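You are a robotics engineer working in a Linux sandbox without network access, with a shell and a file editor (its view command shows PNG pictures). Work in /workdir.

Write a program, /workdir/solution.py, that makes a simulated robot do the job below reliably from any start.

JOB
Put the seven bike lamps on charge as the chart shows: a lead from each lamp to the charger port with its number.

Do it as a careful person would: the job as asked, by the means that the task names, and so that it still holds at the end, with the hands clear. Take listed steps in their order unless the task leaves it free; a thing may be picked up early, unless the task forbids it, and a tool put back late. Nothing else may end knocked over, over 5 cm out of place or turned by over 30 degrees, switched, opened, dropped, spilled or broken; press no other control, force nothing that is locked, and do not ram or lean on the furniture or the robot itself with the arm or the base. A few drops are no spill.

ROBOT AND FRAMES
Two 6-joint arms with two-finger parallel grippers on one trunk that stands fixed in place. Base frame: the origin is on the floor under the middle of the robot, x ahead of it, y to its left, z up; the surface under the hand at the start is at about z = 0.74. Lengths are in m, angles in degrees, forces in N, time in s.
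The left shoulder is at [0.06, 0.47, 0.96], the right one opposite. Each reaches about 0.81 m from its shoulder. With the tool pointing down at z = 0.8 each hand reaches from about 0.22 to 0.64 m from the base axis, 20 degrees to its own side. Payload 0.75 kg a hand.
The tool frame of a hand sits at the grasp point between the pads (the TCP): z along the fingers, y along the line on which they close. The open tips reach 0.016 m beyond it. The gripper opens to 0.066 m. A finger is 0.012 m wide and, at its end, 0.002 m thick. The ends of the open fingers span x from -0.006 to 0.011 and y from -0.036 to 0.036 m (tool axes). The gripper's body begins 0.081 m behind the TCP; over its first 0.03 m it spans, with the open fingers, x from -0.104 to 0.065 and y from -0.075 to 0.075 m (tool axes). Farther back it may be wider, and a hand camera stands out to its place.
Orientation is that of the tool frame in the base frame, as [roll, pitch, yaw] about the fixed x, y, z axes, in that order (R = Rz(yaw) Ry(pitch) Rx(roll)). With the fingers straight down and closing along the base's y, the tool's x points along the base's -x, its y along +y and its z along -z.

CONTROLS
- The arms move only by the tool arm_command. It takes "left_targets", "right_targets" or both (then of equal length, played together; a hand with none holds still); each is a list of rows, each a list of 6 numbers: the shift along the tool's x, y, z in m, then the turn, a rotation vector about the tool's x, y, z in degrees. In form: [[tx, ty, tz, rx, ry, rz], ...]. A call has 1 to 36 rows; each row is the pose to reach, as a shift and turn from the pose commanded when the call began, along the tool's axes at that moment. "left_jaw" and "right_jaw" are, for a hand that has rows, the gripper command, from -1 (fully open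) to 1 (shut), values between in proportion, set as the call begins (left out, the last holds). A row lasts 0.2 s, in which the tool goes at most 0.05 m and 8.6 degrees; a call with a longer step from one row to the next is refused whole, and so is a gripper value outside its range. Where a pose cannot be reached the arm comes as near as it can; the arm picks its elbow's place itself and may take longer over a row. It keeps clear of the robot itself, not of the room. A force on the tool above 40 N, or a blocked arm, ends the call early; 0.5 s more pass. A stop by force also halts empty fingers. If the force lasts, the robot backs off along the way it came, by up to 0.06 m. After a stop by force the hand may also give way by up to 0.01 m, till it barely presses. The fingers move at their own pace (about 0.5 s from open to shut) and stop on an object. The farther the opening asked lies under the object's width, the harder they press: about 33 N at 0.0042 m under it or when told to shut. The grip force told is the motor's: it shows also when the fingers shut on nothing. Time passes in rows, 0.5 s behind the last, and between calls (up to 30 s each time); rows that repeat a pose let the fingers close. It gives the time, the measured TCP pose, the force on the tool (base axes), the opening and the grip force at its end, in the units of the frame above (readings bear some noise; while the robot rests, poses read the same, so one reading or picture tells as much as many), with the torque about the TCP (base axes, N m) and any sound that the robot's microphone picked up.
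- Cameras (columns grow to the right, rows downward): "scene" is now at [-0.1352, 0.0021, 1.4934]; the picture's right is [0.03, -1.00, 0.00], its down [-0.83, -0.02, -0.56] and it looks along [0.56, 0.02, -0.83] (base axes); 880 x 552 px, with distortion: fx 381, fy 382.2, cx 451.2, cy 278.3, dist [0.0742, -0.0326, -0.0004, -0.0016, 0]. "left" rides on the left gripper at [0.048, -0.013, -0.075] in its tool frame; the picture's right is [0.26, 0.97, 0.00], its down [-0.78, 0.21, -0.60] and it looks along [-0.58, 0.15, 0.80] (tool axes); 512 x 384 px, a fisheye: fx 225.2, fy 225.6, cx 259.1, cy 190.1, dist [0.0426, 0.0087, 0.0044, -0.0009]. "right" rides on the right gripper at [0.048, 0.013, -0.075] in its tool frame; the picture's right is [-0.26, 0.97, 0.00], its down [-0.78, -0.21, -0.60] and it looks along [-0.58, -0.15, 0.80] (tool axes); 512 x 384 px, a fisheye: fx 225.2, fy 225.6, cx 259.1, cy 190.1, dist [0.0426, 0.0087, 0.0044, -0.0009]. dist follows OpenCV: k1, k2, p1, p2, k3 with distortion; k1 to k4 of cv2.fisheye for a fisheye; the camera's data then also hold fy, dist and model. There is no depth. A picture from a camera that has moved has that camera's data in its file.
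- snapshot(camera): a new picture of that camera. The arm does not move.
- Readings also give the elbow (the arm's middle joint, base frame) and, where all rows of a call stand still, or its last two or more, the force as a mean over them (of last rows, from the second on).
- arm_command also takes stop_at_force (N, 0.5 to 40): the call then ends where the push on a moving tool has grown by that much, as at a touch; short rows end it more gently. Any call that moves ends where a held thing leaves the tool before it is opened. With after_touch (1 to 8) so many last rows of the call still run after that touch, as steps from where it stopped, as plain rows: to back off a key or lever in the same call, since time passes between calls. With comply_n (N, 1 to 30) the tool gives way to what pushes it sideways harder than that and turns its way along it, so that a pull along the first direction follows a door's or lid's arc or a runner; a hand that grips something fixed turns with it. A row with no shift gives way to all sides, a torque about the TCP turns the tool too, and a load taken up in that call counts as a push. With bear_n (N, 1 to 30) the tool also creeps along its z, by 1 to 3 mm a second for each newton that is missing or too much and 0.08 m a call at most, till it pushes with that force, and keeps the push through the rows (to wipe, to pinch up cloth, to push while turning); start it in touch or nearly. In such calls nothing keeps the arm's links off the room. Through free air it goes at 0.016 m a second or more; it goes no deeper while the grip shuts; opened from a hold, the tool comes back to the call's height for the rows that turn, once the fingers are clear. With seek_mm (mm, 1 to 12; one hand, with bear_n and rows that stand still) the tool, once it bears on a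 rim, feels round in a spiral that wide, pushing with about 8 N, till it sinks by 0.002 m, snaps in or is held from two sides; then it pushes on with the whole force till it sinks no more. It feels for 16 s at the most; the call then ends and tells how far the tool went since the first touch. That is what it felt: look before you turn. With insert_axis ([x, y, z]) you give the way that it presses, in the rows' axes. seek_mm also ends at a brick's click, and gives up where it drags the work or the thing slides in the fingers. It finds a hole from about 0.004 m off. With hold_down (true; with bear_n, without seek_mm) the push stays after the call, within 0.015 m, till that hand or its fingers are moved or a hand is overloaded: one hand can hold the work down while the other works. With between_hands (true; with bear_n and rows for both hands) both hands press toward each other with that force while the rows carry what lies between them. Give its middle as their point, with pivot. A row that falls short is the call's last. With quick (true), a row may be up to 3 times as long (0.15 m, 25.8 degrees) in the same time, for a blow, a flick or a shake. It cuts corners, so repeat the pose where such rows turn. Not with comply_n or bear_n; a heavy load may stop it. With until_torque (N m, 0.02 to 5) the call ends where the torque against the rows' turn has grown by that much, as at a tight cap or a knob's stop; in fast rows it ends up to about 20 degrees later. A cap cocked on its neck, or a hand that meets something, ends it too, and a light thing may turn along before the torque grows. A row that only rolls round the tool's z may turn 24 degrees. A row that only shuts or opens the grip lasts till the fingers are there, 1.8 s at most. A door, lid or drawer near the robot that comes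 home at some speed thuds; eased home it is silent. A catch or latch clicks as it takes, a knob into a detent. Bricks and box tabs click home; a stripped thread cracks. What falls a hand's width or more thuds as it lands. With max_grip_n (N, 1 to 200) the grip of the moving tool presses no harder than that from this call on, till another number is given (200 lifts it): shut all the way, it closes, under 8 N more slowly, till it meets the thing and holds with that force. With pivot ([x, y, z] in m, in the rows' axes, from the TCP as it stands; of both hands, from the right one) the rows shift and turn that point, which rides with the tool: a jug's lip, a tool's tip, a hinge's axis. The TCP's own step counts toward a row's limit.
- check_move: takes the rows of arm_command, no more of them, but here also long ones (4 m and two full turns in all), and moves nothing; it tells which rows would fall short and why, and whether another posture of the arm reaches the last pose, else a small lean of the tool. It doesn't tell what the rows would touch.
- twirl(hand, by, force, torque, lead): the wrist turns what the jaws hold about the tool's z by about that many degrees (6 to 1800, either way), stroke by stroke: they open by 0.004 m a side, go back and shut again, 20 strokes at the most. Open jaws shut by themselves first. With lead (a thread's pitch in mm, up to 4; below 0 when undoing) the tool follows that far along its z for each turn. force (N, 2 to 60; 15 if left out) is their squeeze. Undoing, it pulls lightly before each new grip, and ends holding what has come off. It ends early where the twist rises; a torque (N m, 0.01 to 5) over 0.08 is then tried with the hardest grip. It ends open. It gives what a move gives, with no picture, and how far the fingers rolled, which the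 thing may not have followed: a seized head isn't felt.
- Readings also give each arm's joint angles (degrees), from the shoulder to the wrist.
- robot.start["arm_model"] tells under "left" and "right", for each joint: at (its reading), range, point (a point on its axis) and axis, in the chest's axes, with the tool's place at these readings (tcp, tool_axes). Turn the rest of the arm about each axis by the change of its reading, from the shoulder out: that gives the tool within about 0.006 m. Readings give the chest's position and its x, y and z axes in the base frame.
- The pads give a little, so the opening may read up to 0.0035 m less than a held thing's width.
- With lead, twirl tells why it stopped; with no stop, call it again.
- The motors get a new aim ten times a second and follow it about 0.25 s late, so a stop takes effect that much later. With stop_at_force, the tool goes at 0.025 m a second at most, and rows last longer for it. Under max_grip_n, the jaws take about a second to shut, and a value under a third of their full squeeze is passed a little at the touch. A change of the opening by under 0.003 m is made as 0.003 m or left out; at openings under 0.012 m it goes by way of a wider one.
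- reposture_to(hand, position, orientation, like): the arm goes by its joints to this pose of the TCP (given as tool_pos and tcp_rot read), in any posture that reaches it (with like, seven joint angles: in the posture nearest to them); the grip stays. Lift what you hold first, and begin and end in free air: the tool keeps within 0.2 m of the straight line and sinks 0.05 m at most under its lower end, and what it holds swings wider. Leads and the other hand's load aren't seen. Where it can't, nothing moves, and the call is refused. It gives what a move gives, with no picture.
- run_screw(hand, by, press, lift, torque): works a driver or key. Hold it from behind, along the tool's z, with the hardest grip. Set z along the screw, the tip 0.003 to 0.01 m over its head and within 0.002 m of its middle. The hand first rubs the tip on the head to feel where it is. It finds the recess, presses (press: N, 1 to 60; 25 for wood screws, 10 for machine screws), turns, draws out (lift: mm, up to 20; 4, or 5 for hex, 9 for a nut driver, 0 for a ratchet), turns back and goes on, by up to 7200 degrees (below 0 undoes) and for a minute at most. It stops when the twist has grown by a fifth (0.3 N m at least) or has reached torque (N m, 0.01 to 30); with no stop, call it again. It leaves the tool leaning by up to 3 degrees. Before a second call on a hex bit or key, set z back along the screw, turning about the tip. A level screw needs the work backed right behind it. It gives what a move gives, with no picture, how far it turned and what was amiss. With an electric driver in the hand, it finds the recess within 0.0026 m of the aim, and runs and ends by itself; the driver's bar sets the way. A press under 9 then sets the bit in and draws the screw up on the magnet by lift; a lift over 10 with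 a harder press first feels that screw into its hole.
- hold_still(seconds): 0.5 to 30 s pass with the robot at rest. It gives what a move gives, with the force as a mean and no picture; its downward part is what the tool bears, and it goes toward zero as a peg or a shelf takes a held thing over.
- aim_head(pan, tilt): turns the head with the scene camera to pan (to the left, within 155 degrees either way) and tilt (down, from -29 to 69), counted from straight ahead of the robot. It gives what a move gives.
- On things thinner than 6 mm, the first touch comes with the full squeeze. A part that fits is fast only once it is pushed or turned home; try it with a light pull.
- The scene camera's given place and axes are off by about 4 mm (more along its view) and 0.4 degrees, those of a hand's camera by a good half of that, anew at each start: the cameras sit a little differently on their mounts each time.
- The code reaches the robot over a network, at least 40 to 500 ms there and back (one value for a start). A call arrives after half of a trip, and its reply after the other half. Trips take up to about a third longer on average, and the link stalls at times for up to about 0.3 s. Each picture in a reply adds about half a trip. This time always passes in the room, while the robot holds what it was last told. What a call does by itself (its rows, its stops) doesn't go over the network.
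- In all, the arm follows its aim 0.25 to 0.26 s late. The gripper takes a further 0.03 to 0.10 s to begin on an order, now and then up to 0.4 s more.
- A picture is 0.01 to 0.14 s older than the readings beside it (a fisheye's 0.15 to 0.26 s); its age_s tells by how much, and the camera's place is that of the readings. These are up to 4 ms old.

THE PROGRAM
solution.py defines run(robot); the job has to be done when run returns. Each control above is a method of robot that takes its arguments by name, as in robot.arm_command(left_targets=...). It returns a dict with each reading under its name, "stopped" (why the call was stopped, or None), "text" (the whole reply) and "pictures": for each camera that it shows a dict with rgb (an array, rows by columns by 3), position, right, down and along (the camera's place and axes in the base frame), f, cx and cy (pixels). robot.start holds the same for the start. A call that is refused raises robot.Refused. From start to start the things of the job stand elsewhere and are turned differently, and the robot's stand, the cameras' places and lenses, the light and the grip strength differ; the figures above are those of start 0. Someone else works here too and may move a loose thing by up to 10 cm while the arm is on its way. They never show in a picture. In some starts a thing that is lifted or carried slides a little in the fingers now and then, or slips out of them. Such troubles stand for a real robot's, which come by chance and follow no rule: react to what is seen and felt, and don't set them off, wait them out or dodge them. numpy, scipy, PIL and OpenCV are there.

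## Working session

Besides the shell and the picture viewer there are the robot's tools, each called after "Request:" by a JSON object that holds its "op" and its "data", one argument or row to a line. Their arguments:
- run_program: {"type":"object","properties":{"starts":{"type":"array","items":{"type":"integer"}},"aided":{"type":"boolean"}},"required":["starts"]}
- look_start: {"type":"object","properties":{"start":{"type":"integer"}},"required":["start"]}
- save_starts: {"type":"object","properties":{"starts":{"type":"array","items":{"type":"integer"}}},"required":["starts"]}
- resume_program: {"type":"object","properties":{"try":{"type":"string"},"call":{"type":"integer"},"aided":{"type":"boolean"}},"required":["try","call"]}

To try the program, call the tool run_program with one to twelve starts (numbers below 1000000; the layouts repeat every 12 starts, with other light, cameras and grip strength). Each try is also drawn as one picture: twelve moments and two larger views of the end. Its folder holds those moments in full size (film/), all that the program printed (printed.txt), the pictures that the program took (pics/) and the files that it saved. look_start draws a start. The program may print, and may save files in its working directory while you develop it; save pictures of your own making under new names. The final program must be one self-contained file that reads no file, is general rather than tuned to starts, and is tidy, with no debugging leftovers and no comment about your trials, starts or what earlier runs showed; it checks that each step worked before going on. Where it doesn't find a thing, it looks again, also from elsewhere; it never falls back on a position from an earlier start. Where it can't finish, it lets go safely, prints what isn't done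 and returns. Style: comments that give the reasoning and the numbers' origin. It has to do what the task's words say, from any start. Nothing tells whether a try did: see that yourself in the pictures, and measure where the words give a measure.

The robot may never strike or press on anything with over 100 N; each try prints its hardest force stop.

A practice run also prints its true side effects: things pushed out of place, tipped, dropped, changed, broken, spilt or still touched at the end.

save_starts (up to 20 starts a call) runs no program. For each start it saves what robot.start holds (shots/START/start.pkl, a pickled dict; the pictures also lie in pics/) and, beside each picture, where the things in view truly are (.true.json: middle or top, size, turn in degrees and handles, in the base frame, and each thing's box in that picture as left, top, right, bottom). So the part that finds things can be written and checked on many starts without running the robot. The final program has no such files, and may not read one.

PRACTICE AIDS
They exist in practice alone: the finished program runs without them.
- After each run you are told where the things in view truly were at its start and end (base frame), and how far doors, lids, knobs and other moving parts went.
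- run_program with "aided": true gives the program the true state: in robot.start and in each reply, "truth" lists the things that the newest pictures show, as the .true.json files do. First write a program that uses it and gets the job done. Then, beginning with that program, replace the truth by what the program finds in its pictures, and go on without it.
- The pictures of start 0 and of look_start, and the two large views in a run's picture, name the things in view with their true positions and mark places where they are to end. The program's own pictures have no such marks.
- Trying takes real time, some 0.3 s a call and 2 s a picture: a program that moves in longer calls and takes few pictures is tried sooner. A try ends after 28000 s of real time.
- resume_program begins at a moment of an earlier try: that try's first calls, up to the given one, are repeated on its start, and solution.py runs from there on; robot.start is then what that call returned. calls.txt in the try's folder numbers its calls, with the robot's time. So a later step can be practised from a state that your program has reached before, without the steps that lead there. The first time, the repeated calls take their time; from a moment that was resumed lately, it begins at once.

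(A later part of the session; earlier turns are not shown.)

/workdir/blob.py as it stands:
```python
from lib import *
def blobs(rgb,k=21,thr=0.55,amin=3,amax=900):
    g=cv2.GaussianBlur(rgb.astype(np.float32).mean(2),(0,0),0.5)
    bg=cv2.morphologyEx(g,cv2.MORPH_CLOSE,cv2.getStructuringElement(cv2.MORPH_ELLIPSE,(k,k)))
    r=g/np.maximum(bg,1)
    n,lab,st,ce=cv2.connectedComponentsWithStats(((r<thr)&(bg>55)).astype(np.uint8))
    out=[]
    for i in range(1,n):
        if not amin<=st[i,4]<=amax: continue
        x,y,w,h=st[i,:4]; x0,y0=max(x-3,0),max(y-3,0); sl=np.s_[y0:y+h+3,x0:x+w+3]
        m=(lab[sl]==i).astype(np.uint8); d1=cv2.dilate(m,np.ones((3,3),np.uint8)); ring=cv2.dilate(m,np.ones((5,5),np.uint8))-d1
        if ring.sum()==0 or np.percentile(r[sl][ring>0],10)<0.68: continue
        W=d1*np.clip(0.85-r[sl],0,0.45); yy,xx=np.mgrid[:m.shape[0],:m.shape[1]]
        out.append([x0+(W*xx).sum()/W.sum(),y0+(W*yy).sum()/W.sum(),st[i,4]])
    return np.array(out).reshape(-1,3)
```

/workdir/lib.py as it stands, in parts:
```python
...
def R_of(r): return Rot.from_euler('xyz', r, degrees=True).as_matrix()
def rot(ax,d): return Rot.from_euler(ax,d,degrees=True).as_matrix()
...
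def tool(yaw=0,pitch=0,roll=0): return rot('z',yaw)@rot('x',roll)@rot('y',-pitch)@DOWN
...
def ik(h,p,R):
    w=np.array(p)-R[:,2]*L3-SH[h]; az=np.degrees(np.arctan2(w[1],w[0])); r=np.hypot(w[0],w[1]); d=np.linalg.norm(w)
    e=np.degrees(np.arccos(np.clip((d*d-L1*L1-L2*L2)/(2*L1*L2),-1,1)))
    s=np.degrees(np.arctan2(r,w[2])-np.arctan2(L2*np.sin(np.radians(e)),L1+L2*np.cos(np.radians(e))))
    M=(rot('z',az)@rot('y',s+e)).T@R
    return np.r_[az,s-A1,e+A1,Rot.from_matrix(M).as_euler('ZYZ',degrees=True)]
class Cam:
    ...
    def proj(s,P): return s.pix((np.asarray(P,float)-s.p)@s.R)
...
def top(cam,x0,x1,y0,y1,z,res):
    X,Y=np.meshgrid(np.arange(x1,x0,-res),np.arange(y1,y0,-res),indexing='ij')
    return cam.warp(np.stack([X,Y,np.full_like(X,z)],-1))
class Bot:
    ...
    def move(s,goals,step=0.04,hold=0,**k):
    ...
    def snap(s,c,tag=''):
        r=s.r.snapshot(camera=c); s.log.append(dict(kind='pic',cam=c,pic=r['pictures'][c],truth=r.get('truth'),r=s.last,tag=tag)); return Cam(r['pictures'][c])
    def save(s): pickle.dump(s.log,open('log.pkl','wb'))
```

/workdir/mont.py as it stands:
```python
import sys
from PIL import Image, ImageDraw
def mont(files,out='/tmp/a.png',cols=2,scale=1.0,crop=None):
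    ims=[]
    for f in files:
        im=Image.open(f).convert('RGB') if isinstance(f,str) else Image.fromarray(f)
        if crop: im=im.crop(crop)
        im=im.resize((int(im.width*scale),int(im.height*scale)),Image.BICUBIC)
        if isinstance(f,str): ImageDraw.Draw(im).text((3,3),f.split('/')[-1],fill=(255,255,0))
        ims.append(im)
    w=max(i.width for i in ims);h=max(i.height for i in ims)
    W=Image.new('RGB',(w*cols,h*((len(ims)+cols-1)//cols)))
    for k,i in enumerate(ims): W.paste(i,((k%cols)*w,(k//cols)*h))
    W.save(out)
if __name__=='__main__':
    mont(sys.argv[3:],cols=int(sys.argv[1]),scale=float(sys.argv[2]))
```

```bash
cd /workdir; cat > ba.py <<'EOF'
from blob import *
from scipy.optimize import least_squares
import glob,copy
np.set_printoptions(precision=4,suppress=True,linewidth=170)
M=[[0,0.032*(3-k),0.027] for k in range(7)]+[[0,0.032*(3-k),0.047] for k in range(7)]+[[0,0.18+0.06*i,0.047] for i in range(4)]+[[0,-0.195-0.06*i,0.048] for i in range(3)]
M=np.array(M,float)
def st_pts(s,M): return M@rot('z',s[2]).T+[s[0],s[1],0.74]
def camd(c,d):
    c=copy.copy(c); c.R=Rot.from_rotvec(d[3:]).as_matrix()@c.R; c.p=c.p+d[:3]; return c
def match(uv,B,tol):
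    D=np.linalg.norm(uv[:,None]-B[None,:,:2],axis=2); j=D.argmin(1); ok=D.min(1)<tol
    return np.flatnonzero(ok),j[ok]
runs={}
for d in sorted(glob.glob('runs/004_*')):
    P=[e for e in pickle.load(open(d+'/log.pkl','rb')) if e['kind']=='pic']
    c=Cam(P[0]['pic']); B=blobs(c.rgb,7,0.7,1)
    best=None
    for x in np.arange(0.49,0.57,0.003):
        for y in np.arange(-0.05,0.05,0.003):
            for a in range(-4,5):
                uv=c.proj(st_pts([x,y,a],M)); D=np.linalg.norm(uv[:,None]-B[None,:,:2],axis=2).min(1); sc=np.exp(-D**2/3).sum()
                if best is None or sc>best[0]: best=(sc,[x,y,a])
    s=best[1]; i,j=match(c.proj(st_pts(s,M)),B,2.5)
    s=least_squares(lambda s:(c.proj(st_pts(s,M[i]))-B[j,:2]).ravel(),s).x
    print(d,best[0],s)
    obs=[(c,i,B[j,:2],np.zeros(6),'scene')]
    rng=np.random.default_rng(0)
    for e in P[1:]:
        c=Cam(e['pic']); B=blobs(c.rgb); W=st_pts(s,M); best=None
        for t in range(4000):
            dd=np.r_[rng.normal(size=3)*0.004,rng.normal(size=3)*0.04]
            D=np.linalg.norm(camd(c,dd).proj(W)[:,None]-B[None,:,:2],axis=2).min(1); sc=np.exp(-D**2/30).sum()-0.1*((dd/[.004,.004,.004,.04,.04,.04])**2).sum()
            if best is None or sc>best[0]: best=(sc,dd)
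        dd=best[1]
        for tol in (7,5,4):
            i,j=match(camd(c,dd).proj(W),B,tol)
            dd=least_squares(lambda x:np.r_[(camd(c,x).proj(W[i])-B[j,:2]).ravel(),x/[.005,.005,.005,.06,.06,.06]],dd).x
        print(e['cam'],i,dd[:3]*1000,np.degrees(dd[3:]))
        if len(i)>=5: obs.append((c,i,B[j,:2],dd,e['cam']))
    runs[d]=(s,obs)
pickle.dump((M,runs),open('/tmp/ba.pkl','wb'))
EOF
python3 ba.py
```

```text
runs/004_start13 14.710551695801795 [ 0.51    0.0139 -0.4505]
left [14 15 16] [-1.5988 -0.0224 -0.1361] [ 0.1399  2.6538 -0.581 ]
right [ 6 13] [-1.5891 -0.5115 -1.5053] [-1.1604  4.399  -0.0824]
left [ 0  1  2  3  4  7  8  9 10 11 15 17] [-5.7931  9.6929  0.0564] [ 0.2162  1.9143 -0.715 ]
right [ 0  1  2  3  4  5  8  9 10 11 12] [ 6.2321 16.1015 -5.296 ] [-0.5283  3.6482 -3.7253]
left [ 0  1  7  8 16 17] [-6.5273  9.0329 -1.5383] [ 0.0441  1.9533 -0.7004]
right [ 5 12 18] [-1.0461  3.044  -9.5294] [ 2.0345  1.4195 -2.0683]
left [14 16] [-7.6484  5.281   0.1907] [1.4149 3.0289 1.0468]
right [ 0  1  8 20] [ 2.7598  6.8016 -7.057 ] [-0.0523  0.9879  0.3001]
runs/004_start14 16.367333788077016 [0.5275 0.0068 0.1412]
left [14 15 16] [ 4.6184  1.2973 -5.4529] [-1.2756  0.7222 -0.8996]
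right [ 6 13 19] [-8.9925  1.4854  8.6264] [ 0.0912  0.368  -5.1194]
left [ 0  1  2  3  4  7  8  9 10 11 15 17] [ 9.5965  4.6939 -6.2886] [0.276  0.9273 0.3344]
right [ 1  2  3  4  5  6  8  9 10 11 12 13] [ 4.3344 -7.4604 -2.3146] [ 1.0061  0.8107 -6.1098]
left [ 1  2  8  9 16 17] [-3.6862 -6.1976 -1.2175] [-0.7314 -0.7205 -0.6161]
right [ 4  5 11 12 18] [-0.0477 10.3057 -2.0134] [ 3.0402 -0.0836 -5.1494]
left [14 16] [ 6.4121 -1.369  -4.2724] [1.5244 1.2143 2.9282]
right [ 0  7 19 20] [-4.2239  2.1499  0.1637] [ 2.6479  0.0633 -2.9184]
runs/004_start15 15.439265876613808 [ 0.5282  0.0173 -0.3174]
left [14 15 16] [ 6.1083  4.9559 -6.8482] [1.1687 0.658  3.3387]
right [ 0 18 19] [ 5.8193  1.9661 -6.1012] [ 0.1035 -1.1592 -2.7728]
left [1 2 3 4 8 9] [  3.6633 -11.1939  -1.5733] [ 1.4519 -1.0798  5.1111]
right [ 0  1  2  3  4  5  6  7  8  9 10 11 12 13 19] [7.7296 9.5927 0.3624] [0.2344 0.8187 0.1536]
left [ 2  9 16] [ 2.9701 -4.3644  2.033 ] [-0.7039 -3.0738 -1.7612]
right [ 4  5  6 12 13 20] [ 3.1531  8.8874 -2.6987] [-0.2657 -0.9833  0.066 ]
left [16] [-0.8036  1.6481 -0.812 ] [0.4434 1.0554 1.7034]
right [ 0  1  2  4  6  7  8 11 19 20] [ 4.1427 12.0961 -5.247 ] [ 0.4017 -0.9647 -1.207 ]
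runs/004_start21 17.65701777905543 [0.5258 0.013  0.1562]
left [14 15 16] [ 2.6694  1.0981 -2.9421] [-0.1254  0.0851 -1.0115]
right [ 6 13 19] [-8.7988  1.7886  9.6851] [-2.6298 -1.405  -1.8209]
left [ 0  1  2  3  4  5  7  8  9 10 11 15 17] [ 2.9394  5.8581 -2.5506] [ 0.1952  0.4566 -1.1311]
right [ 0  1  2  3  4  5  6  7  8  9 10 11 12 19] [ 9.0363  0.8157 -1.7489] [-0.735  -0.683   0.3687]
left [ 0  1  2  7  8 16 17] [ 3.5601  6.1043 -2.7265] [ 0.0261  0.5424 -1.1364]
right [ 4  5  6 12 13 20] [ 0.1148  2.4483 -1.7331] [-1.2348 -1.2366 -1.4685]
left [14 16] [ 0.6959  0.7665 -1.5704] [1.5117 1.0749 1.0578]
right [ 0  1  2  4  6  7 11 18 19 20] [ 2.9479  4.3689 -6.1169] [-0.9519 -3.1098 -1.5547]
```

```bash
cd /workdir; cat > solution.py <<'EOF'
import sys; sys.path.insert(0,'/workdir')
from lib import *
def run(robot):
    b=Bot(robot); t0=time.time(); A=np.array
    b.move({'left':(A([0.33,0.45,0.98]),tool()),'right':(A([0.33,-0.42,0.98]),tool())})
    for pan,tilt in((0,50),(0,35),(0,22),(0,65),(25,40)):
        robot.aim_head(pan=pan,tilt=tilt); b.snap('scene')
    views=[(([0.40,0.26,0.86],0,25),([0.40,-0.22,0.86],0,25)),
           (([0.42,0.26,0.80],0,25),([0.42,-0.22,0.80],0,25)),
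           (([0.44,0.30,0.81],-45,10),([0.44,-0.27,0.81],45,10)),
           (([0.49,0.16,0.83],-60,10),([0.49,-0.15,0.83],60,10)),
           (([0.44,0.14,0.80],-10,25),([0.44,-0.12,0.80],10,25)),
           (([0.54,0.26,0.87],0,-10),([0.54,-0.22,0.87],0,-10)),
           (([0.45,0.34,0.80],20,25),([0.45,-0.30,0.80],-20,25)),
           (([0.38,0.14,0.80],0,15),([0.38,-0.12,0.80],0,15))]
    for l,r in views:
        b.move({'left':(A(l[0]),tool(*l[1:])),'right':(A(r[0]),tool(*r[1:]))},hold=1); b.snap('left'); b.snap('right')
    # small moves in free air, both hands at once
    rng=np.random.default_rng(int(robot.start['left_tool_pos'][0]*1e4))
    base={'left':A([0.47,0.25,0.83]),'right':A([0.47,-0.02,0.83])}
    b.move({h:(base[h],tool(0,28)) for h in base})
    off={h:np.zeros(6) for h in base}
    for i in range(40):
        sc=[0.002,0.005,0.012][i%3]
        g={}
        for h in base:
            off[h]=0.7*off[h]+rng.normal(size=6)*np.r_[[sc]*3,[sc*200]*3]
            g[h]=(base[h]+off[h][:3],Rot.from_rotvec(off[h][3:],degrees=True).as_matrix()@tool(0,28))
        b.move(g)
        if i%8==0: b.move(g)
        if i%10==5: b.snap('left'); b.snap('right')
    b.save(); print(time.time()-t0)
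EOF
```

```text
(no output)
```

Request:
{"op": "run_program", "data": {
  "starts": [13,21]
}}

```text
start 13: the program ran to its end; ended at 79 s after 89 calls; force stops 0; side effects: none; picture: runs/005_start13/film.png
truly, at the start (base frame, m): black charging lead middle [0.311, 0.365, 0.743]; wide flat plug middle [0.446, 0.357, 0.745], turned -96.0 degrees; round plug middle [0.399, 0.323, 0.746], turned -90.0 degrees; black charging lead middle [0.344, 0.08, 0.742]; wide flat plug middle [0.43, 0.162, 0.745], turned -57.0 degrees; round plug middle [0.453, 0.127, 0.746], turned -57.0 degrees; black charging lead middle [0.293, -0.023, 0.743]; wide flat plug middle [0.403, 0.039, 0.745], turned -66.0 degrees; round plug middle [0.398, 0.003, 0.746], turned -62.0 degrees; black charging lead middle [0.343, -0.2, 0.742]; wide flat plug middle [0.437, -0.132, 0.745], turned -58.0 degrees; round plug middle [0.46, -0.168, 0.746], turned -58.0 degrees; white charging lead middle [0.358, 0.284, 0.742]; wide flat plug middle [0.474, 0.262, 0.745], turned -108.0 degrees; small flat plug middle [0.459, 0.224, 0.744], turned -114.0 degrees; white charging lead middle [0.328, -0.073, 0.742]
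truly, at the end (base frame, m): black charging lead middle [0.311, 0.365, 0.743]; wide flat plug middle [0.446, 0.357, 0.745], turned -96.0 degrees; round plug middle [0.399, 0.323, 0.746], turned -90.0 degrees; black charging lead middle [0.344, 0.08, 0.742]; wide flat plug middle [0.43, 0.162, 0.745], turned -57.0 degrees; round plug middle [0.453, 0.127, 0.746], turned -57.0 degrees; black charging lead middle [0.293, -0.023, 0.743]; wide flat plug middle [0.403, 0.039, 0.745], turned -66.0 degrees; round plug middle [0.398, 0.003, 0.746], turned -62.0 degrees; black charging lead middle [0.343, -0.2, 0.742]; wide flat plug middle [0.437, -0.132, 0.745], turned -58.0 degrees; round plug middle [0.46, -0.168, 0.746], turned -58.0 degrees; white charging lead middle [0.358, 0.284, 0.742]; wide flat plug middle [0.474, 0.262, 0.745], turned -108.0 degrees; small flat plug middle [0.459, 0.224, 0.744], turned -114.0 degrees; white charging lead middle [0.328, -0.073, 0.742]
322.77223658561707

start 21: the program ran to its end; ended at 87 s after 89 calls; force stops 0; side effects: none; picture: runs/005_start21/film.png
truly, at the start (base frame, m): black charging lead middle [0.333, 0.39, 0.742]; wide flat plug middle [0.453, 0.389, 0.745], turned -100.0 degrees; round plug middle [0.445, 0.348, 0.746], turned -100.0 degrees; black charging lead middle [0.305, 0.13, 0.742]; wide flat plug middle [0.426, 0.162, 0.745], turned -73.0 degrees; round plug middle [0.415, 0.129, 0.746], turned -82.0 degrees; black charging lead middle [0.333, 0.051, 0.742]; wide flat plug middle [0.448, 0.078, 0.745], turned -84.0 degrees; round plug middle [0.452, 0.037, 0.746], turned -88.0 degrees; black charging lead middle [0.358, -0.198, 0.742]; wide flat plug middle [0.449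, -0.142, 0.745], turned -80.0 degrees; round plug middle [0.485, -0.174, 0.746], turned -73.0 degrees; white charging lead middle [0.384, 0.19, 0.742]; wide flat plug middle [0.495, 0.233, 0.745], turned -79.0 degrees; small flat plug middle [0.502, 0.191, 0.744], turned -79.0 degrees; white charging lead middle [0.283, -0.057, 0.742]
truly, at the end (base frame, m): black charging lead middle [0.333, 0.39, 0.742]; wide flat plug middle [0.453, 0.389, 0.745], turned -100.0 degrees; round plug middle [0.445, 0.348, 0.746], turned -100.0 degrees; black charging lead middle [0.305, 0.13, 0.742]; wide flat plug middle [0.426, 0.162, 0.745], turned -73.0 degrees; round plug middle [0.415, 0.129, 0.746], turned -82.0 degrees; black charging lead middle [0.333, 0.051, 0.742]; wide flat plug middle [0.448, 0.078, 0.745], turned -84.0 degrees; round plug middle [0.452, 0.037, 0.746], turned -88.0 degrees; black charging lead middle [0.358, -0.198, 0.742]; wide flat plug middle [0.449, -0.142, 0.745], turned -80.0 degrees; round plug middle [0.485, -0.174, 0.746], turned -73.0 degrees; white charging lead middle [0.384, 0.19, 0.742]; wide flat plug middle [0.495, 0.233, 0.745], turned -79.0 degrees; small flat plug middle [0.502, 0.191, 0.744], turned -79.0 degrees; white charging lead middle [0.283, -0.057, 0.742]
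343.1547842025757
```

```bash
cd /workdir; python3 - <<'EOF'
from lib import *; from mont import mont
np.set_printoptions(precision=2,suppress=True,linewidth=170)
for s in (13,21):
    L=pickle.load(open(f'runs/005_start{s}/log.pkl','rb'))
    P=[e for e in L if e['kind']=='pic']
    for e in P[:5]:
        T=top(Cam(e['pic']),0.25,0.45,-0.3,0.4,0.745,0.002); print(s,e['pic']['rgb'].mean(),np.median(T.reshape(-1,3),0))
mont([e['pic']['rgb'] for e in P[5:21]],cols=4,scale=0.95)
import matplotlib
EOF
python3 - <<'EOF'
import sys; sys.path.insert(0,'/workdir')
from lib import *
np.set_printoptions(precision=2,suppress=True,linewidth=170)
L=pickle.load(open(f'/workdir/runs/005_start21/log.pkl','rb'))
Mv=[e for e in L if e['kind']=='move'][9:]
h='right'; pq=None
for e in Mv[:26]:
    qc=ik(h,*e['cmd'][h]); q=ik(h,e['r'][h+'_tool_pos'],R_of(e['r'][h+'_tcp_rot']))
    if pq is not None: print('dq',q-pq,'cmd-q',qc-q,'dp',(e['cmd'][h][0]-e['r'][h+'_tool_pos'])*1000,e['r'][h+'_wrist_force'])
    pq=q
EOF
```

```text
13 159.24054402722882 [254. 255. 253.]
13 160.09658610562144 [240. 245. 236.]
13 154.1254817193676 [0. 0. 0.]
13 156.15847537878787 [253. 254. 250.]
13 172.1484505379886 [249. 253. 245.]
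21 130.109494400527 [207. 213. 207.]
21 134.42249876482214 [199. 205. 198.]
21 123.42799667874397 [0. 0. 0.]
21 124.31008385485288 [204. 210. 203.]
21 144.62218585309617 [201. 207. 200.]
dq [ 0.02  0.05 -0.11 -0.1   0.02  0.05] cmd-q [ 0.2   0.07 -0.03 -0.31  0.11 -0.02] dp [-0.97  0.71 -0.26] [-0.9, -2.1, 0.2]
dq [-0.03  0.04 -0.08  0.13  0.07 -0.11] cmd-q [ 0.23  0.04  0.05 -0.44  0.04  0.09] dp [-0.97  0.71 -0.16] [-1.2, -2.7, -0.6]
dq [ 0.01  0.01 -0.36  1.49  1.36 -2.36] cmd-q [-0.13 -0.2  -0.03  0.3  -0.02 -0.47] dp [ 0.63 -0.03  1.85] [-1.9, -3.0, 0.1]
dq [-0.44  4.62 -2.76  3.77 -4.15 -1.79] cmd-q [-0.15  0.37 -0.1  -0.22 -0.9   0.02] dp [ 2.55  1.05 -2.53] [-3.4, -5.0, 1.3]
dq [-0.01 -0.07  0.12 -1.42  0.43  0.9 ] cmd-q [ 0.12 -0.7  -0.07 -0.4   0.31  0.2 ] dp [0.87 1.25 8.09] [3.6, 3.5, -0.8]
dq [ 0.98 -0.01  0.13 -4.    0.94  2.92] cmd-q [-0.06 -0.86  0.5  -0.34  0.05  0.01] dp [ 1.12 -1.1   6.58] [2.4, 2.3, -1.3]
dq [-0.02 -0.08 -3.94  1.13  4.76 -3.38] cmd-q [-0.07  0.06 -0.18 -0.4   0.21  0.16] dp [ 1.65 -1.06  0.84] [-3.2, -5.2, 0.2]
dq [ 0.01  0.09  0.04 -0.25  0.77  0.71] cmd-q [-0.16 -0.87  1.12 -0.49 -0.56  0.58] dp [ 1.4  -2.54  3.69] [2.7, 2.1, 0.1]
dq [-0.46  0.76 -3.06 -0.06  4.69 -0.97] cmd-q [-0.11 -0.13  0.43 -0.41 -0.09  0.16] dp [ 1.12 -2.41 -0.48] [-3.5, -6.1, 0.5]
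dq [-0.04  4.61 -9.61 -0.99  6.44 -1.14] cmd-q [ 0.15 -0.14  0.46 -0.84 -0.26  0.22] dp [ 0.46 -0.54  0.22] [-4.3, -6.1, 0.0]
dq [ 0.02  0.18 -0.41 -0.07  0.21  0.05] cmd-q [ 0.13 -0.32  0.86 -0.77 -0.47  0.18] dp [ 0.06 -0.94 -0.18] [-4.6, -7.1, 0.7]
dq [ 0.01 -2.18  7.33 -0.85 -4.6   2.62] cmd-q [ 0.12 -2.02  1.16 -0.54 -0.66  0.45] dp [ 1.19  2.   15.9 ] [5.0, 8.8, -1.2]
dq [ 0.15 -0.46  1.06  1.33 -1.83  1.4 ] cmd-q [ 0.13 -1.87  0.76 -0.13 -0.44  0.29] dp [ 0.56  3.06 15.97] [1.9, 3.2, -2.3]
dq [-0.94  0.35 -4.45  1.51  4.68 -3.63] cmd-q [ 0.01 -0.08  0.44 -0.3  -0.18 -0.03] dp [ 0.01 -1.19 -1.18] [-4.6, -6.5, 0.5]
dq [ 0.42 -0.8   5.59 -0.74 -4.35  1.83] cmd-q [ 0.14 -2.24  1.41 -0.51 -0.74  0.6 ] dp [ 0.72  1.84 16.62] [6.4, 7.5, -1.9]
dq [ 0.28 -0.13  0.44 -0.98 -2.37  1.39] cmd-q [ 0.15 -1.54  1.37 -0.64 -0.98  0.44] dp [0.29 1.37 9.82] [3.6, 4.8, -1.1]
dq [ 1.9   0.01  2.05 -2.74 -0.78  4.  ] cmd-q [ 0.06 -0.89  0.4  -0.62 -0.06  0.58] dp [1.35 0.35 8.03] [3.0, 5.1, -0.8]
dq [-0.02 -0.06  0.15 -0.05 -0.13 -0.39] cmd-q [ 0.03 -1.41  0.66 -0.43 -0.63 -0.02] dp [ 1.9   2.27 12.01] [0.8, 2.7, -1.2]
dq [-0.42 -0.   -0.13  0.8  -1.53 -1.34] cmd-q [-0.12 -1.2   0.58 -0.27 -0.72  0.04] dp [ 2.71  1.49 10.19] [0.7, 1.4, -1.3]
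dq [-0.04 -0.02 -0.02  0.04 -0.03  0.02] cmd-q [-0.08 -1.18  0.6  -0.31 -0.69  0.03] dp [2.41 1.49 9.89] [0.8, 1.2, -0.7]
dq [-0.65 -8.76 14.91 -4.24 -9.14  0.31] cmd-q [-0.04 -1.95  1.78 -0.85 -1.18  0.54] dp [ 0.54 -0.9  11.51] [3.7, 5.4, -2.3]
dq [-0.03 -0.18 -0.77  1.52  0.56 -0.79] cmd-q [-0.11 -0.78 -0.03 -0.1  -0.05  0.23] dp [2.24 0.83 8.38] [-2.3, -1.7, -0.7]
dq [ 0.27 -0.61  2.61 -0.01 -2.27  0.52] cmd-q [ 0.15 -1.22 -0.03 -0.09 -0.    0.06] dp [ 0.76  3.49 12.86] [3.2, 4.7, -2.4]
dq [-0.59  3.43 -7.72  3.46  4.24 -3.3 ] cmd-q [-0.06  0.62 -1.05 -0.07  0.61  0.03] dp [ 2.06  0.59 -0.67] [-3.3, -5.4, 0.8]
dq [-0.02  0.2   0.43 -0.04  0.2   1.83] cmd-q [-0.   -0.7   0.2  -0.57 -0.1   0.38] dp [1.86 0.3  6.91] [3.0, 4.5, 0.4]Traceback (most recent call last):
  File "<stdin>", line 9, in <module>
ModuleNotFoundError: No module named 'matplotlib'
```

View /tmp/a.png

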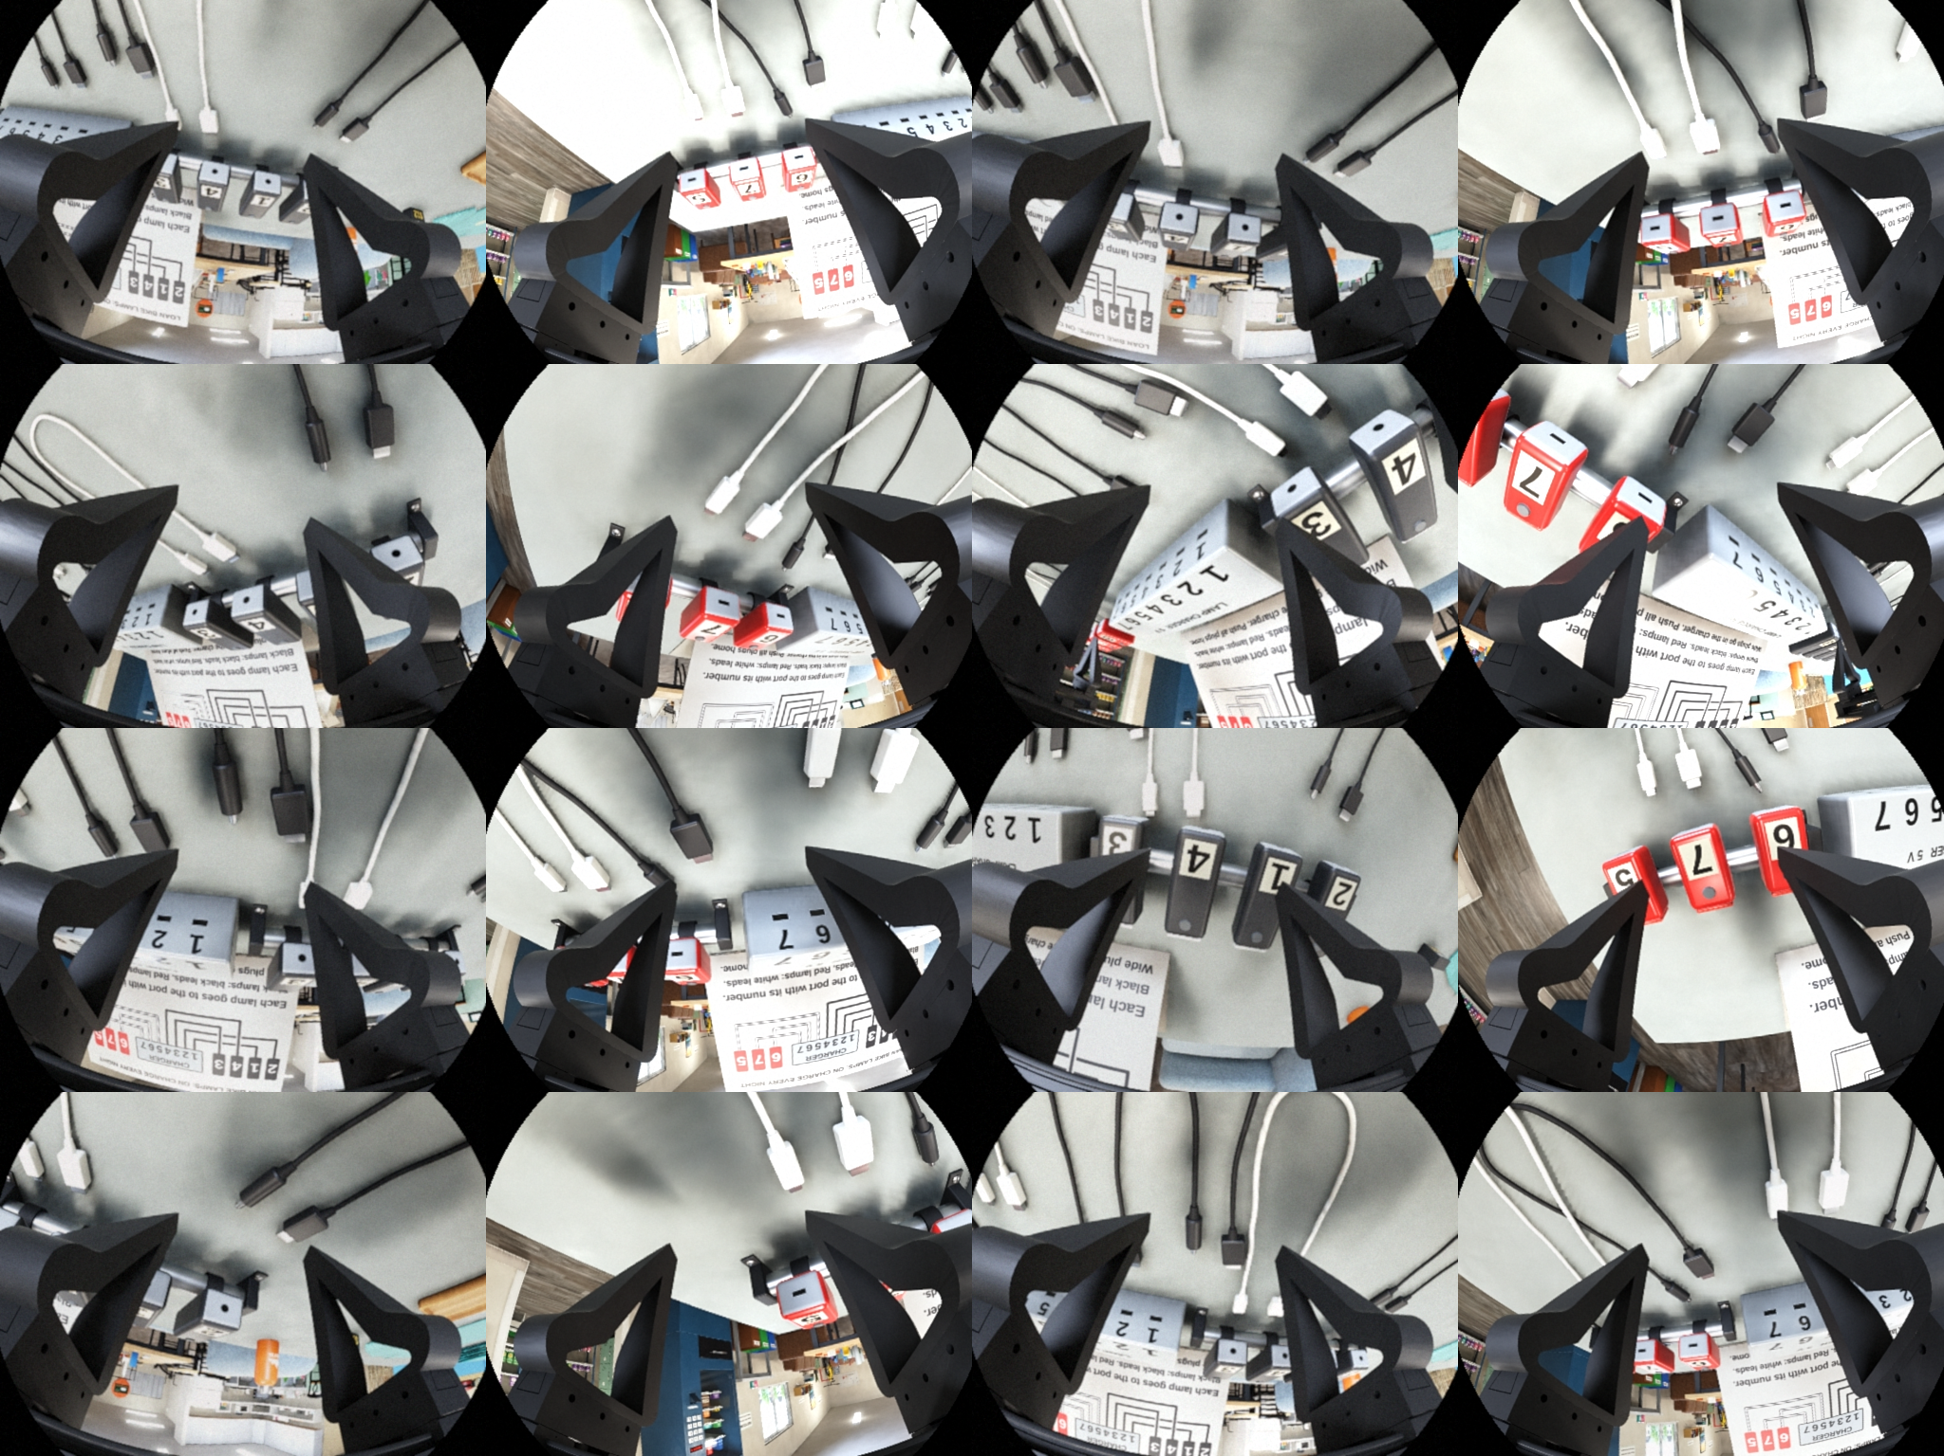

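```bash
cd /workdir
cat > ba.py <<'EOF'
from blob import *
from scipy.optimize import least_squares
from scipy.sparse import lil_matrix
import glob,copy
from mont import mont
np.set_printoptions(precision=4,suppress=True,linewidth=170)
M=[[0,0.032*(3-k),0.027] for k in range(7)]+[[0,0.032*(3-k),0.047] for k in range(7)]+[[0,0.18+0.06*i,0.047] for i in range(4)]+[[0,-0.195-0.06*i,0.048] for i in range(3)]
M=np.array(M,float)
def st_pts(s,M): return M@rot('z',s[2]).T+[s[0],s[1],0.74]
P=[e for e in pickle.load(open('runs/005_start21/log.pkl','rb')) if e['kind']=='pic']
ims=[]
for k in (7,8,11,12,13,14):
    c=Cam(P[k]['pic']); im=cv2.resize(c.rgb,None,fx=1.3,fy=1.3)
    for u in blobs(c.rgb,25,0.55): cv2.circle(im,tuple((u[:2]*1.3).astype(int)),5,(0,255,0),1)
    for u in c.proj(st_pts([0.5258,0.013,0.15],M)): cv2.circle(im,tuple((u*1.3).astype(int)),2,(255,0,255),-1)
    ims.append(im[40:340])
mont(ims,cols=2)
EOF
python3 ba.py
```

```text
(no output)
```

View /tmp/a.png

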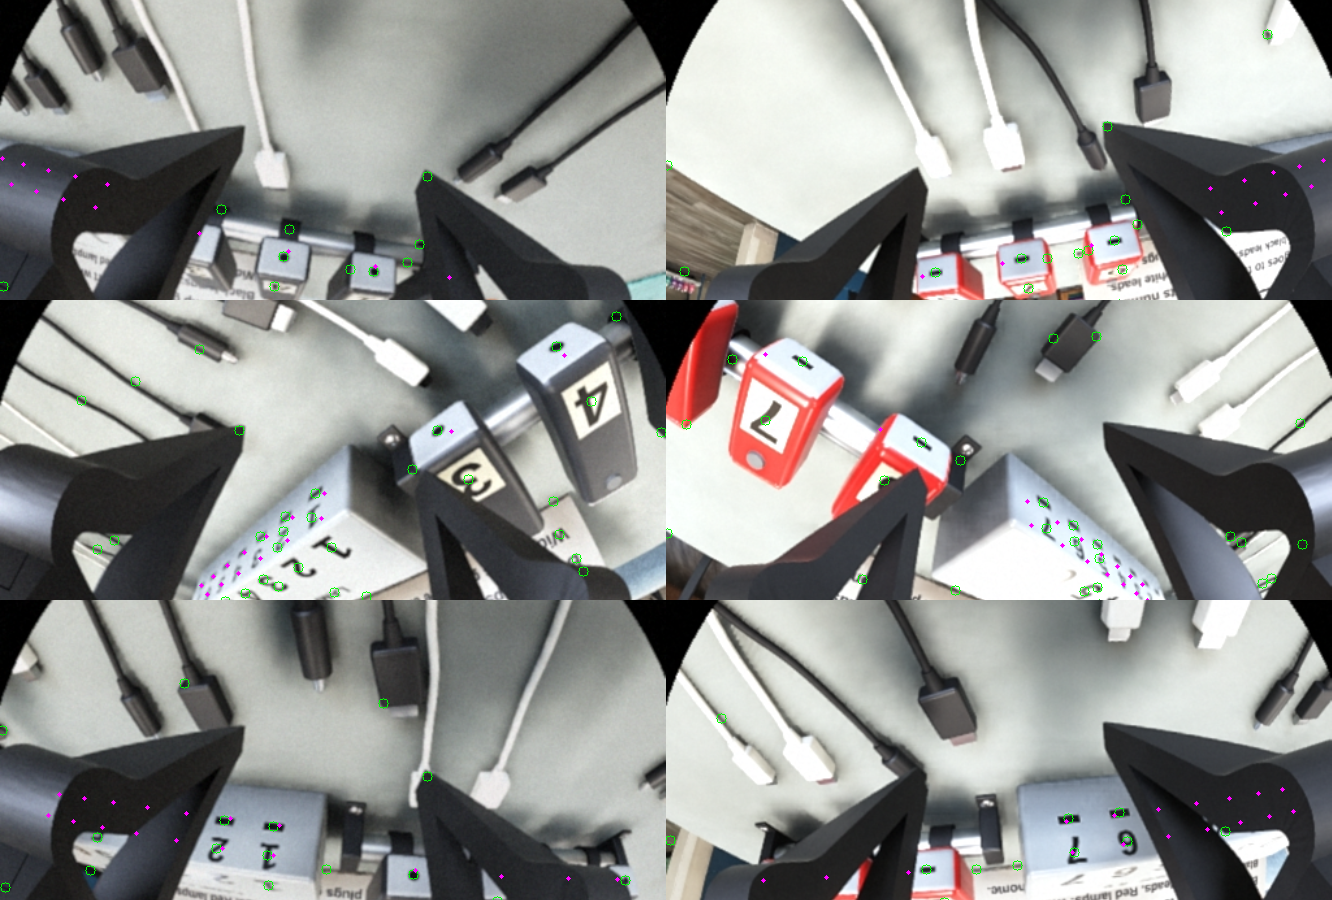

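```bash
cd /workdir; cat > ba.py <<'EOF'
from blob import *
from scipy.optimize import least_squares
from scipy.sparse import lil_matrix
import glob,copy
np.set_printoptions(precision=2,suppress=True,linewidth=170)
M=[[0,0.032*(3-k),0.027] for k in range(7)]+[[0,0.032*(3-k),0.047] for k in range(7)]+[[0,0.18+0.06*i,0.048] for i in range(4)]+[[0,-0.18-0.06*i,0.048] for i in range(3)]
M=np.array(M,float)
def st_pts(s,M): return M@rot('z',s[2]).T+[s[0],s[1],0.74]
def camd(c,d):
    c=copy.copy(c); c.R=Rot.from_rotvec(d[3:]).as_matrix()@c.R; c.p=c.p+d[:3]; return c
def match(uv,B,tol):
    D=np.linalg.norm(uv[:,None]-B[None,:,:2],axis=2); j=D.argmin(1); ok=(D.min(1)<tol)&(D.argmin(0)[j]==np.arange(len(uv)))
    return np.flatnonzero(ok),j[ok]
S={13:[0.51,0.0139,-0.45],14:[0.5275,0.0068,0.14],15:[0.5282,0.0173,-0.32],21:[0.5258,0.013,0.156]}
obs=[]; rng=np.random.default_rng(0)
SG=np.array([.004,.004,.004,.025,.025,.025])
for d in sorted(glob.glob('runs/00[45]_*')):
    sn=int(d.split('start')[1]); s=S[sn]; W=st_pts(s,M); prev={}
    P=[e for e in pickle.load(open(d+'/log.pkl','rb')) if e['kind']=='pic']
    for n,e in enumerate(P):
        c=Cam(e['pic'])
        if e['cam']=='scene':
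            if n: continue
            B=blobs(c.rgb,7,0.7,1); i,j=match(c.proj(W),B,2); obs.append((sn,c,i,B[j,:2],np.zeros(6),'scene',d,n,e['r'])); continue
        B=blobs(c.rgb,25,0.5,5); best=None
        m0={(13,'right'):[0,0,0,0,.05,-.04],(13,'left'):[0,0,0,0,.035,-.01],(14,'right'):[0,0,0,0.01,.01,-.09]}.get((sn,e['cam']),np.zeros(6))
        for t in range(1500):
            dd=rng.normal(size=6)*SG
            D=np.linalg.norm(camd(c,dd+m0).proj(W)[:,None]-B[None,:,:2],axis=2).min(1); sc=np.exp(-D**2/30).sum()-0.15*((dd/SG)**2).sum()
            if best is None or sc>best[0]: best=(sc,dd+m0)
        dd=best[1]
        for tol in (7,5,3):
            i,j=match(camd(c,dd).proj(W),B,tol)
            dd=least_squares(lambda x:np.r_[(camd(c,x).proj(W[i])-B[j,:2]).ravel(),(x-m0)/SG],dd).x
        if len(i)>=4: obs.append((sn,c,i,B[j,:2],dd,e['cam'],d,n,e['r']))
sn=sorted(S)
def unpack(x):
    m=x[:63].reshape(21,3); s=dict(zip(sn,x[63:75].reshape(4,3))); return m,s,x[75:].reshape(-1,6)
def res(x):
    m,s,D=unpack(x); out=[(m[:7]-M[:7]).ravel()/1e-5,m[7:14,0]/1e-5,(m[7:]-M[7:]).ravel()/0.01]
    for o,dd in zip(obs,D):
        out.append((camd(o[1],dd).proj(st_pts(s[o[0]],m[o[2]]))-o[3]).ravel()/0.3)
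        out.append(dd/(SG*1.5 if o[5]!='scene' else [.004,.004,.004,.005,.005,.005]))
    return np.concatenate(out)
x0=np.r_[M.ravel(),np.ravel([S[k] for k in sn]),np.ravel([o[4] for o in obs])]
r=least_squares(res,x0,loss='soft_l1',x_scale='jac',max_nfev=15); m,s,D=unpack(r.x)
print((m*1000)[7:].round(1).tolist()); print(s)
for o,dd in zip(obs,D):
    c=camd(o[1],dd); e=c.proj(st_pts(s[o[0]],m[o[2]]))-o[3]; h=o[5]
    if h!='scene':
        Rt=R_of(o[8][h+'_tcp_rot']); pt=np.array(o[8][h+'_tool_pos']); tcp=c.p+Rot.from_rotvec(dd[3:]).as_matrix()@(pt-o[1].p)
        print(o[6][5:],o[7],h[0],len(o[2]),'rms %.2f'%np.sqrt((e**2).mean()),'tcp',(tcp-pt)*1000,'rot',np.degrees(dd[3:]),'tool',np.degrees(Rt.T@dd[3:]))
    else: print(o[6],len(o[2]),dd[:3]*1000,np.degrees(dd[3:]))
pickle.dump((m,s,D,obs),open('/tmp/ba.pkl','wb'))
EOF
time python3 ba.py
```

```text
[[0.0, 96.2, 45.7], [0.0, 64.5, 46.0], [0.0, 31.5, 46.3], [0.0, -0.5, 46.2], [0.0, -31.8, 46.6], [0.0, -63.6, 46.1], [-0.0, -96.2, 48.1], [0.1, 180.2, 49.0], [-0.1, 240.4, 49.2], [-0.3, 300.4, 49.4], [-1.1, 360.3, 49.8], [-0.4, -179.8, 49.1], [0.1, -240.6, 48.9], [-0.1, -300.9, 49.2]]
{13: array([ 0.51,  0.01, -0.08]), 14: array([0.52, 0.01, 0.33]), 15: array([ 0.52,  0.01, -0.11]), 21: array([0.52, 0.01, 0.46])}
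runs/004_start13 19 [ 1.5  -0.55 -1.18] [-0.04 -0.06 -0.06]
004_start13 3 l 10 rms 0.92 tcp [-7.67  7.39 -2.98] rot [ 0.65  0.62 -0.43] tool [-0.35  0.62  0.7 ]
004_start13 4 r 10 rms 0.94 tcp [ 4.42 10.86 -9.41] rot [-1.2   3.61 -4.23] tool [3.22 3.52 3.08]
004_start13 5 l 6 rms 0.15 tcp [-7.75  7.07 -3.62] rot [ 0.65  0.52 -0.39] tool [-0.37  0.51  0.66]
004_start13 8 r 5 rms 1.29 tcp [-3.62  9.44 -9.14] rot [-0.71 -1.76 -4.26] tool [ 2.68 -1.69  3.42]
runs/004_start14 21 [-0.56 -0.04 -0.91] [0.13 0.08 0.03]
004_start14 2 r 4 rms 0.16 tcp [ 1.39 -3.68 -3.82] rot [ 1.14  1.12 -3.62] tool [-1.15  1.1   3.63]
004_start14 3 l 11 rms 0.08 tcp [ 4.71  7.26 -6.71] rot [0.64 0.57 0.39] tool [-0.76  0.57 -0.02]
004_start14 4 r 13 rms 0.15 tcp [  7.05 -14.63  -7.02] rot [ 1.62  1.25 -4.36] tool [0.81 1.23 4.59]
004_start14 5 l 5 rms 1.65 tcp [-6.31  0.06 -0.92] rot [-0.7  -2.37 -1.81] tool [ 1.52 -2.36  1.22]
004_start14 8 r 6 rms 0.79 tcp [ -2.87 -13.14  -3.18] rot [ 0.42 -0.   -7.3 ] tool [ 3.29 -0.    6.53]
runs/004_start15 18 [ 0.69 -0.61 -3.  ] [-0.14  0.07  0.  ]
004_start15 2 r 4 rms 0.24 tcp [ 2.4   5.45 -1.67] rot [ 0.77 -0.4  -0.35] tool [-0.77 -0.4   0.35]
004_start15 3 l 6 rms 0.17 tcp [ 4.2  -9.13 -2.57] rot [ 1.05 -0.22  5.08] tool [-3.48 -0.26 -3.85]
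004_start15 4 r 15 rms 0.28 tcp [ 0.67  7.47 -4.42] rot [ 0.5  -0.86 -0.23] tool [-0.32 -0.86  0.44]
004_start15 6 r 6 rms 1.28 tcp [-0.03  6.51 -3.9 ] rot [ 0.74 -1.19 -0.42] tool [-0.44 -1.19  0.74]
004_start15 8 r 9 rms 0.15 tcp [ 2.42  7.3  -4.88] rot [ 0.54 -1.23 -0.11] tool [-0.42 -1.23  0.36]
runs/004_start21 21 [-0.86 -0.2  -0.45] [-0.13  0.04  0.01]
004_start21 3 l 12 rms 0.69 tcp [-1.22  2.93 -2.33] rot [ 0.45  0.17 -0.96] tool [0.1  0.17 1.05]
004_start21 4 r 15 rms 0.51 tcp [ 5.36 -1.33 -2.18] rot [-0.71 -1.65  0.21] tool [ 0.49 -1.66 -0.55]
004_start21 5 l 7 rms 0.11 tcp [-0.62  3.15 -2.49] rot [ 0.57  0.04 -0.89] tool [-0.05  0.04  1.05]
004_start21 6 r 6 rms 0.10 tcp [ 5.7   0.22 -2.4 ] rot [-0.88 -1.58  0.3 ] tool [ 0.61 -1.58 -0.71]
004_start21 8 r 9 rms 0.30 tcp [ 5.16 -0.96 -1.97] rot [-0.74 -1.65 -0.18] tool [ 0.73 -1.65 -0.22]
runs/005_start13 21 [ 1.79  0.4  -1.39] [-0.12 -0.06 -0.04]
005_start13 5 l 12 rms 0.85 tcp [-4.58  7.6   0.72] rot [ 0.04  3.06 -0.91] tool [0.35 3.05 0.84]
005_start13 6 r 7 rms 0.51 tcp [ -1.63 -18.05 -11.57] rot [-0.42  2.93 -3.97] tool [2.03 2.9  3.46]
005_start13 9 l 5 rms 0.06 tcp [-7.01  4.61 -0.87] rot [-1.15  1.27 -1.12] tool [1.88 0.09 0.8 ]
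005_start13 11 l 6 rms 0.36 tcp [-7.63  5.3  -0.89] rot [-1.16  1.01 -1.57] tool [ 1.7  -0.49  1.3 ]
005_start13 13 l 5 rms 0.21 tcp [-7.23  6.86 -1.55] rot [ 0.24  1.93 -0.75] tool [0.41 1.94 0.65]
005_start13 19 l 9 rms 0.84 tcp [-8.27  5.02 -3.36] rot [ 0.09  0.71 -0.85] tool [0.14 0.71 0.85]
005_start13 20 r 6 rms 1.00 tcp [  0.06 -14.39 -11.12] rot [-0.89  3.27 -3.82] tool [1.86 3.27 3.45]
005_start13 21 l 7 rms 0.37 tcp [-6.98  7.35 -2.7 ] rot [ 0.08  1.55 -0.74] tool [0.29 1.55 0.68]
005_start13 22 r 7 rms 0.07 tcp [  3.69 -19.56 -11.81] rot [-0.81  3.54 -3.12] tool [2.12 3.68 2.19]
005_start13 23 l 8 rms 0.30 tcp [-8.3   7.65 -3.48] rot [ 0.52  0.32 -0.75] tool [-0.11  0.34  0.9 ]
005_start13 24 r 8 rms 0.07 tcp [  0.46 -17.15 -11.68] rot [-0.39  3.54 -2.52] tool [1.38 3.62 2.01]
005_start13 25 l 8 rms 0.14 tcp [-8.85  7.39 -3.62] rot [ 0.55  0.75 -0.64] tool [-0.15  0.77  0.82]
005_start13 26 r 13 rms 0.09 tcp [  2.65 -19.27 -12.69] rot [-0.66  3.17 -2.87] tool [2.08 3.18 2.08]
005_start13 27 l 7 rms 0.07 tcp [-7.63  8.53 -3.41] rot [ 0.94  0.43 -0.14] tool [-0.73  0.42  0.63]
005_start13 28 r 13 rms 0.08 tcp [  4.11 -19.45 -12.68] rot [-0.59  3.11 -2.77] tool [2.02 2.98 2.17]
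runs/005_start21 21 [-0.86 -0.18 -0.45] [-0.13  0.04  0.01]
005_start21 5 l 8 rms 0.04 tcp [-0.94  2.69 -1.46] rot [ 0.21  0.59 -1.14] tool [0.28 0.58 1.12]
005_start21 6 r 11 rms 0.23 tcp [ 6.   -1.88 -1.74] rot [-1.09 -0.97 -0.03] tool [ 1.   -0.97 -0.44]
005_start21 9 l 5 rms 0.04 tcp [ 1.81  3.2  -0.85] rot [-0.47  0.24 -1.25] tool [ 0.71 -0.16  1.14]
005_start21 10 r 5 rms 0.06 tcp [ 2.36 -4.5  -2.29] rot [-2.15 -0.65 -0.46] tool [2.04 1.06 0.11]
005_start21 11 l 5 rms 0.34 tcp [ 2.59  3.37 -1.04] rot [-0.55 -0.37 -1.4 ] tool [ 0.19 -0.65  1.39]
005_start21 12 r 5 rms 0.21 tcp [ 5.8  -1.99 -3.98] rot [-2.41 -1.66 -0.37] tool [ 2.67  1.24 -0.11]
005_start21 13 l 6 rms 0.03 tcp [ 0.69  2.18 -1.33] rot [ 0.28  0.64 -0.81] tool [0.19 0.67 0.81]
005_start21 14 r 5 rms 0.07 tcp [ 6.5  -1.62 -2.2 ] rot [-0.85 -0.57  0.29] tool [ 0.73 -0.42 -0.65]
005_start21 15 l 4 rms 0.43 tcp [-16.51   6.41  -4.56] rot [-0.23  2.86 -1.03] tool [0.04 2.86 1.05]
005_start21 19 l 8 rms 0.08 tcp [-0.15  1.39 -1.85] rot [-0.19  0.19 -1.35] tool [0.53 0.18 1.25]
005_start21 20 r 8 rms 0.61 tcp [ 5.99 -3.06 -2.23] rot [-1.34 -0.88 -0.06] tool [ 1.31 -0.88 -0.3 ]
005_start21 21 l 10 rms 0.16 tcp [-0.7   3.11 -2.51] rot [ 0.48 -0.33 -1.06] tool [ 0.1  -0.25  1.18]
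005_start21 22 r 13 rms 0.35 tcp [ 5.17 -1.76 -1.48] rot [-0.85 -1.49 -0.54] tool [ 1.06 -1.45  0.11]
005_start21 23 l 8 rms 0.07 tcp [-0.57  2.89 -1.66] rot [ 0.27  0.36 -1.11] tool [0.24 0.36 1.11]
005_start21 24 r 8 rms 0.12 tcp [ 5.49 -1.67 -0.77] rot [-0.77 -1.54 -0.48] tool [ 0.91 -1.53  0.19]
005_start21 25 l 6 rms 0.06 tcp [-1.41  3.09 -2.2 ] rot [ 0.42 -0.09 -1.  ] tool [ 0.06 -0.06  1.08]
005_start21 26 r 11 rms 0.65 tcp [ 5.66 -1.46 -1.67] rot [-0.94 -1.64 -0.5 ] tool [ 1.15 -1.57  0.1 ]
005_start21 27 l 8 rms 0.41 tcp [ 0.14  2.67 -2.56] rot [ 0.26 -0.39 -1.17] tool [ 0.25 -0.32  1.2 ]
005_start21 28 r 11 rms 0.17 tcp [ 4.62 -1.14 -1.94] rot [-0.88 -2.09 -0.49] tool [ 0.89 -2.14  0.07]
real	0m22.446s
user	0m24.530s
sys	0m0.264s
```

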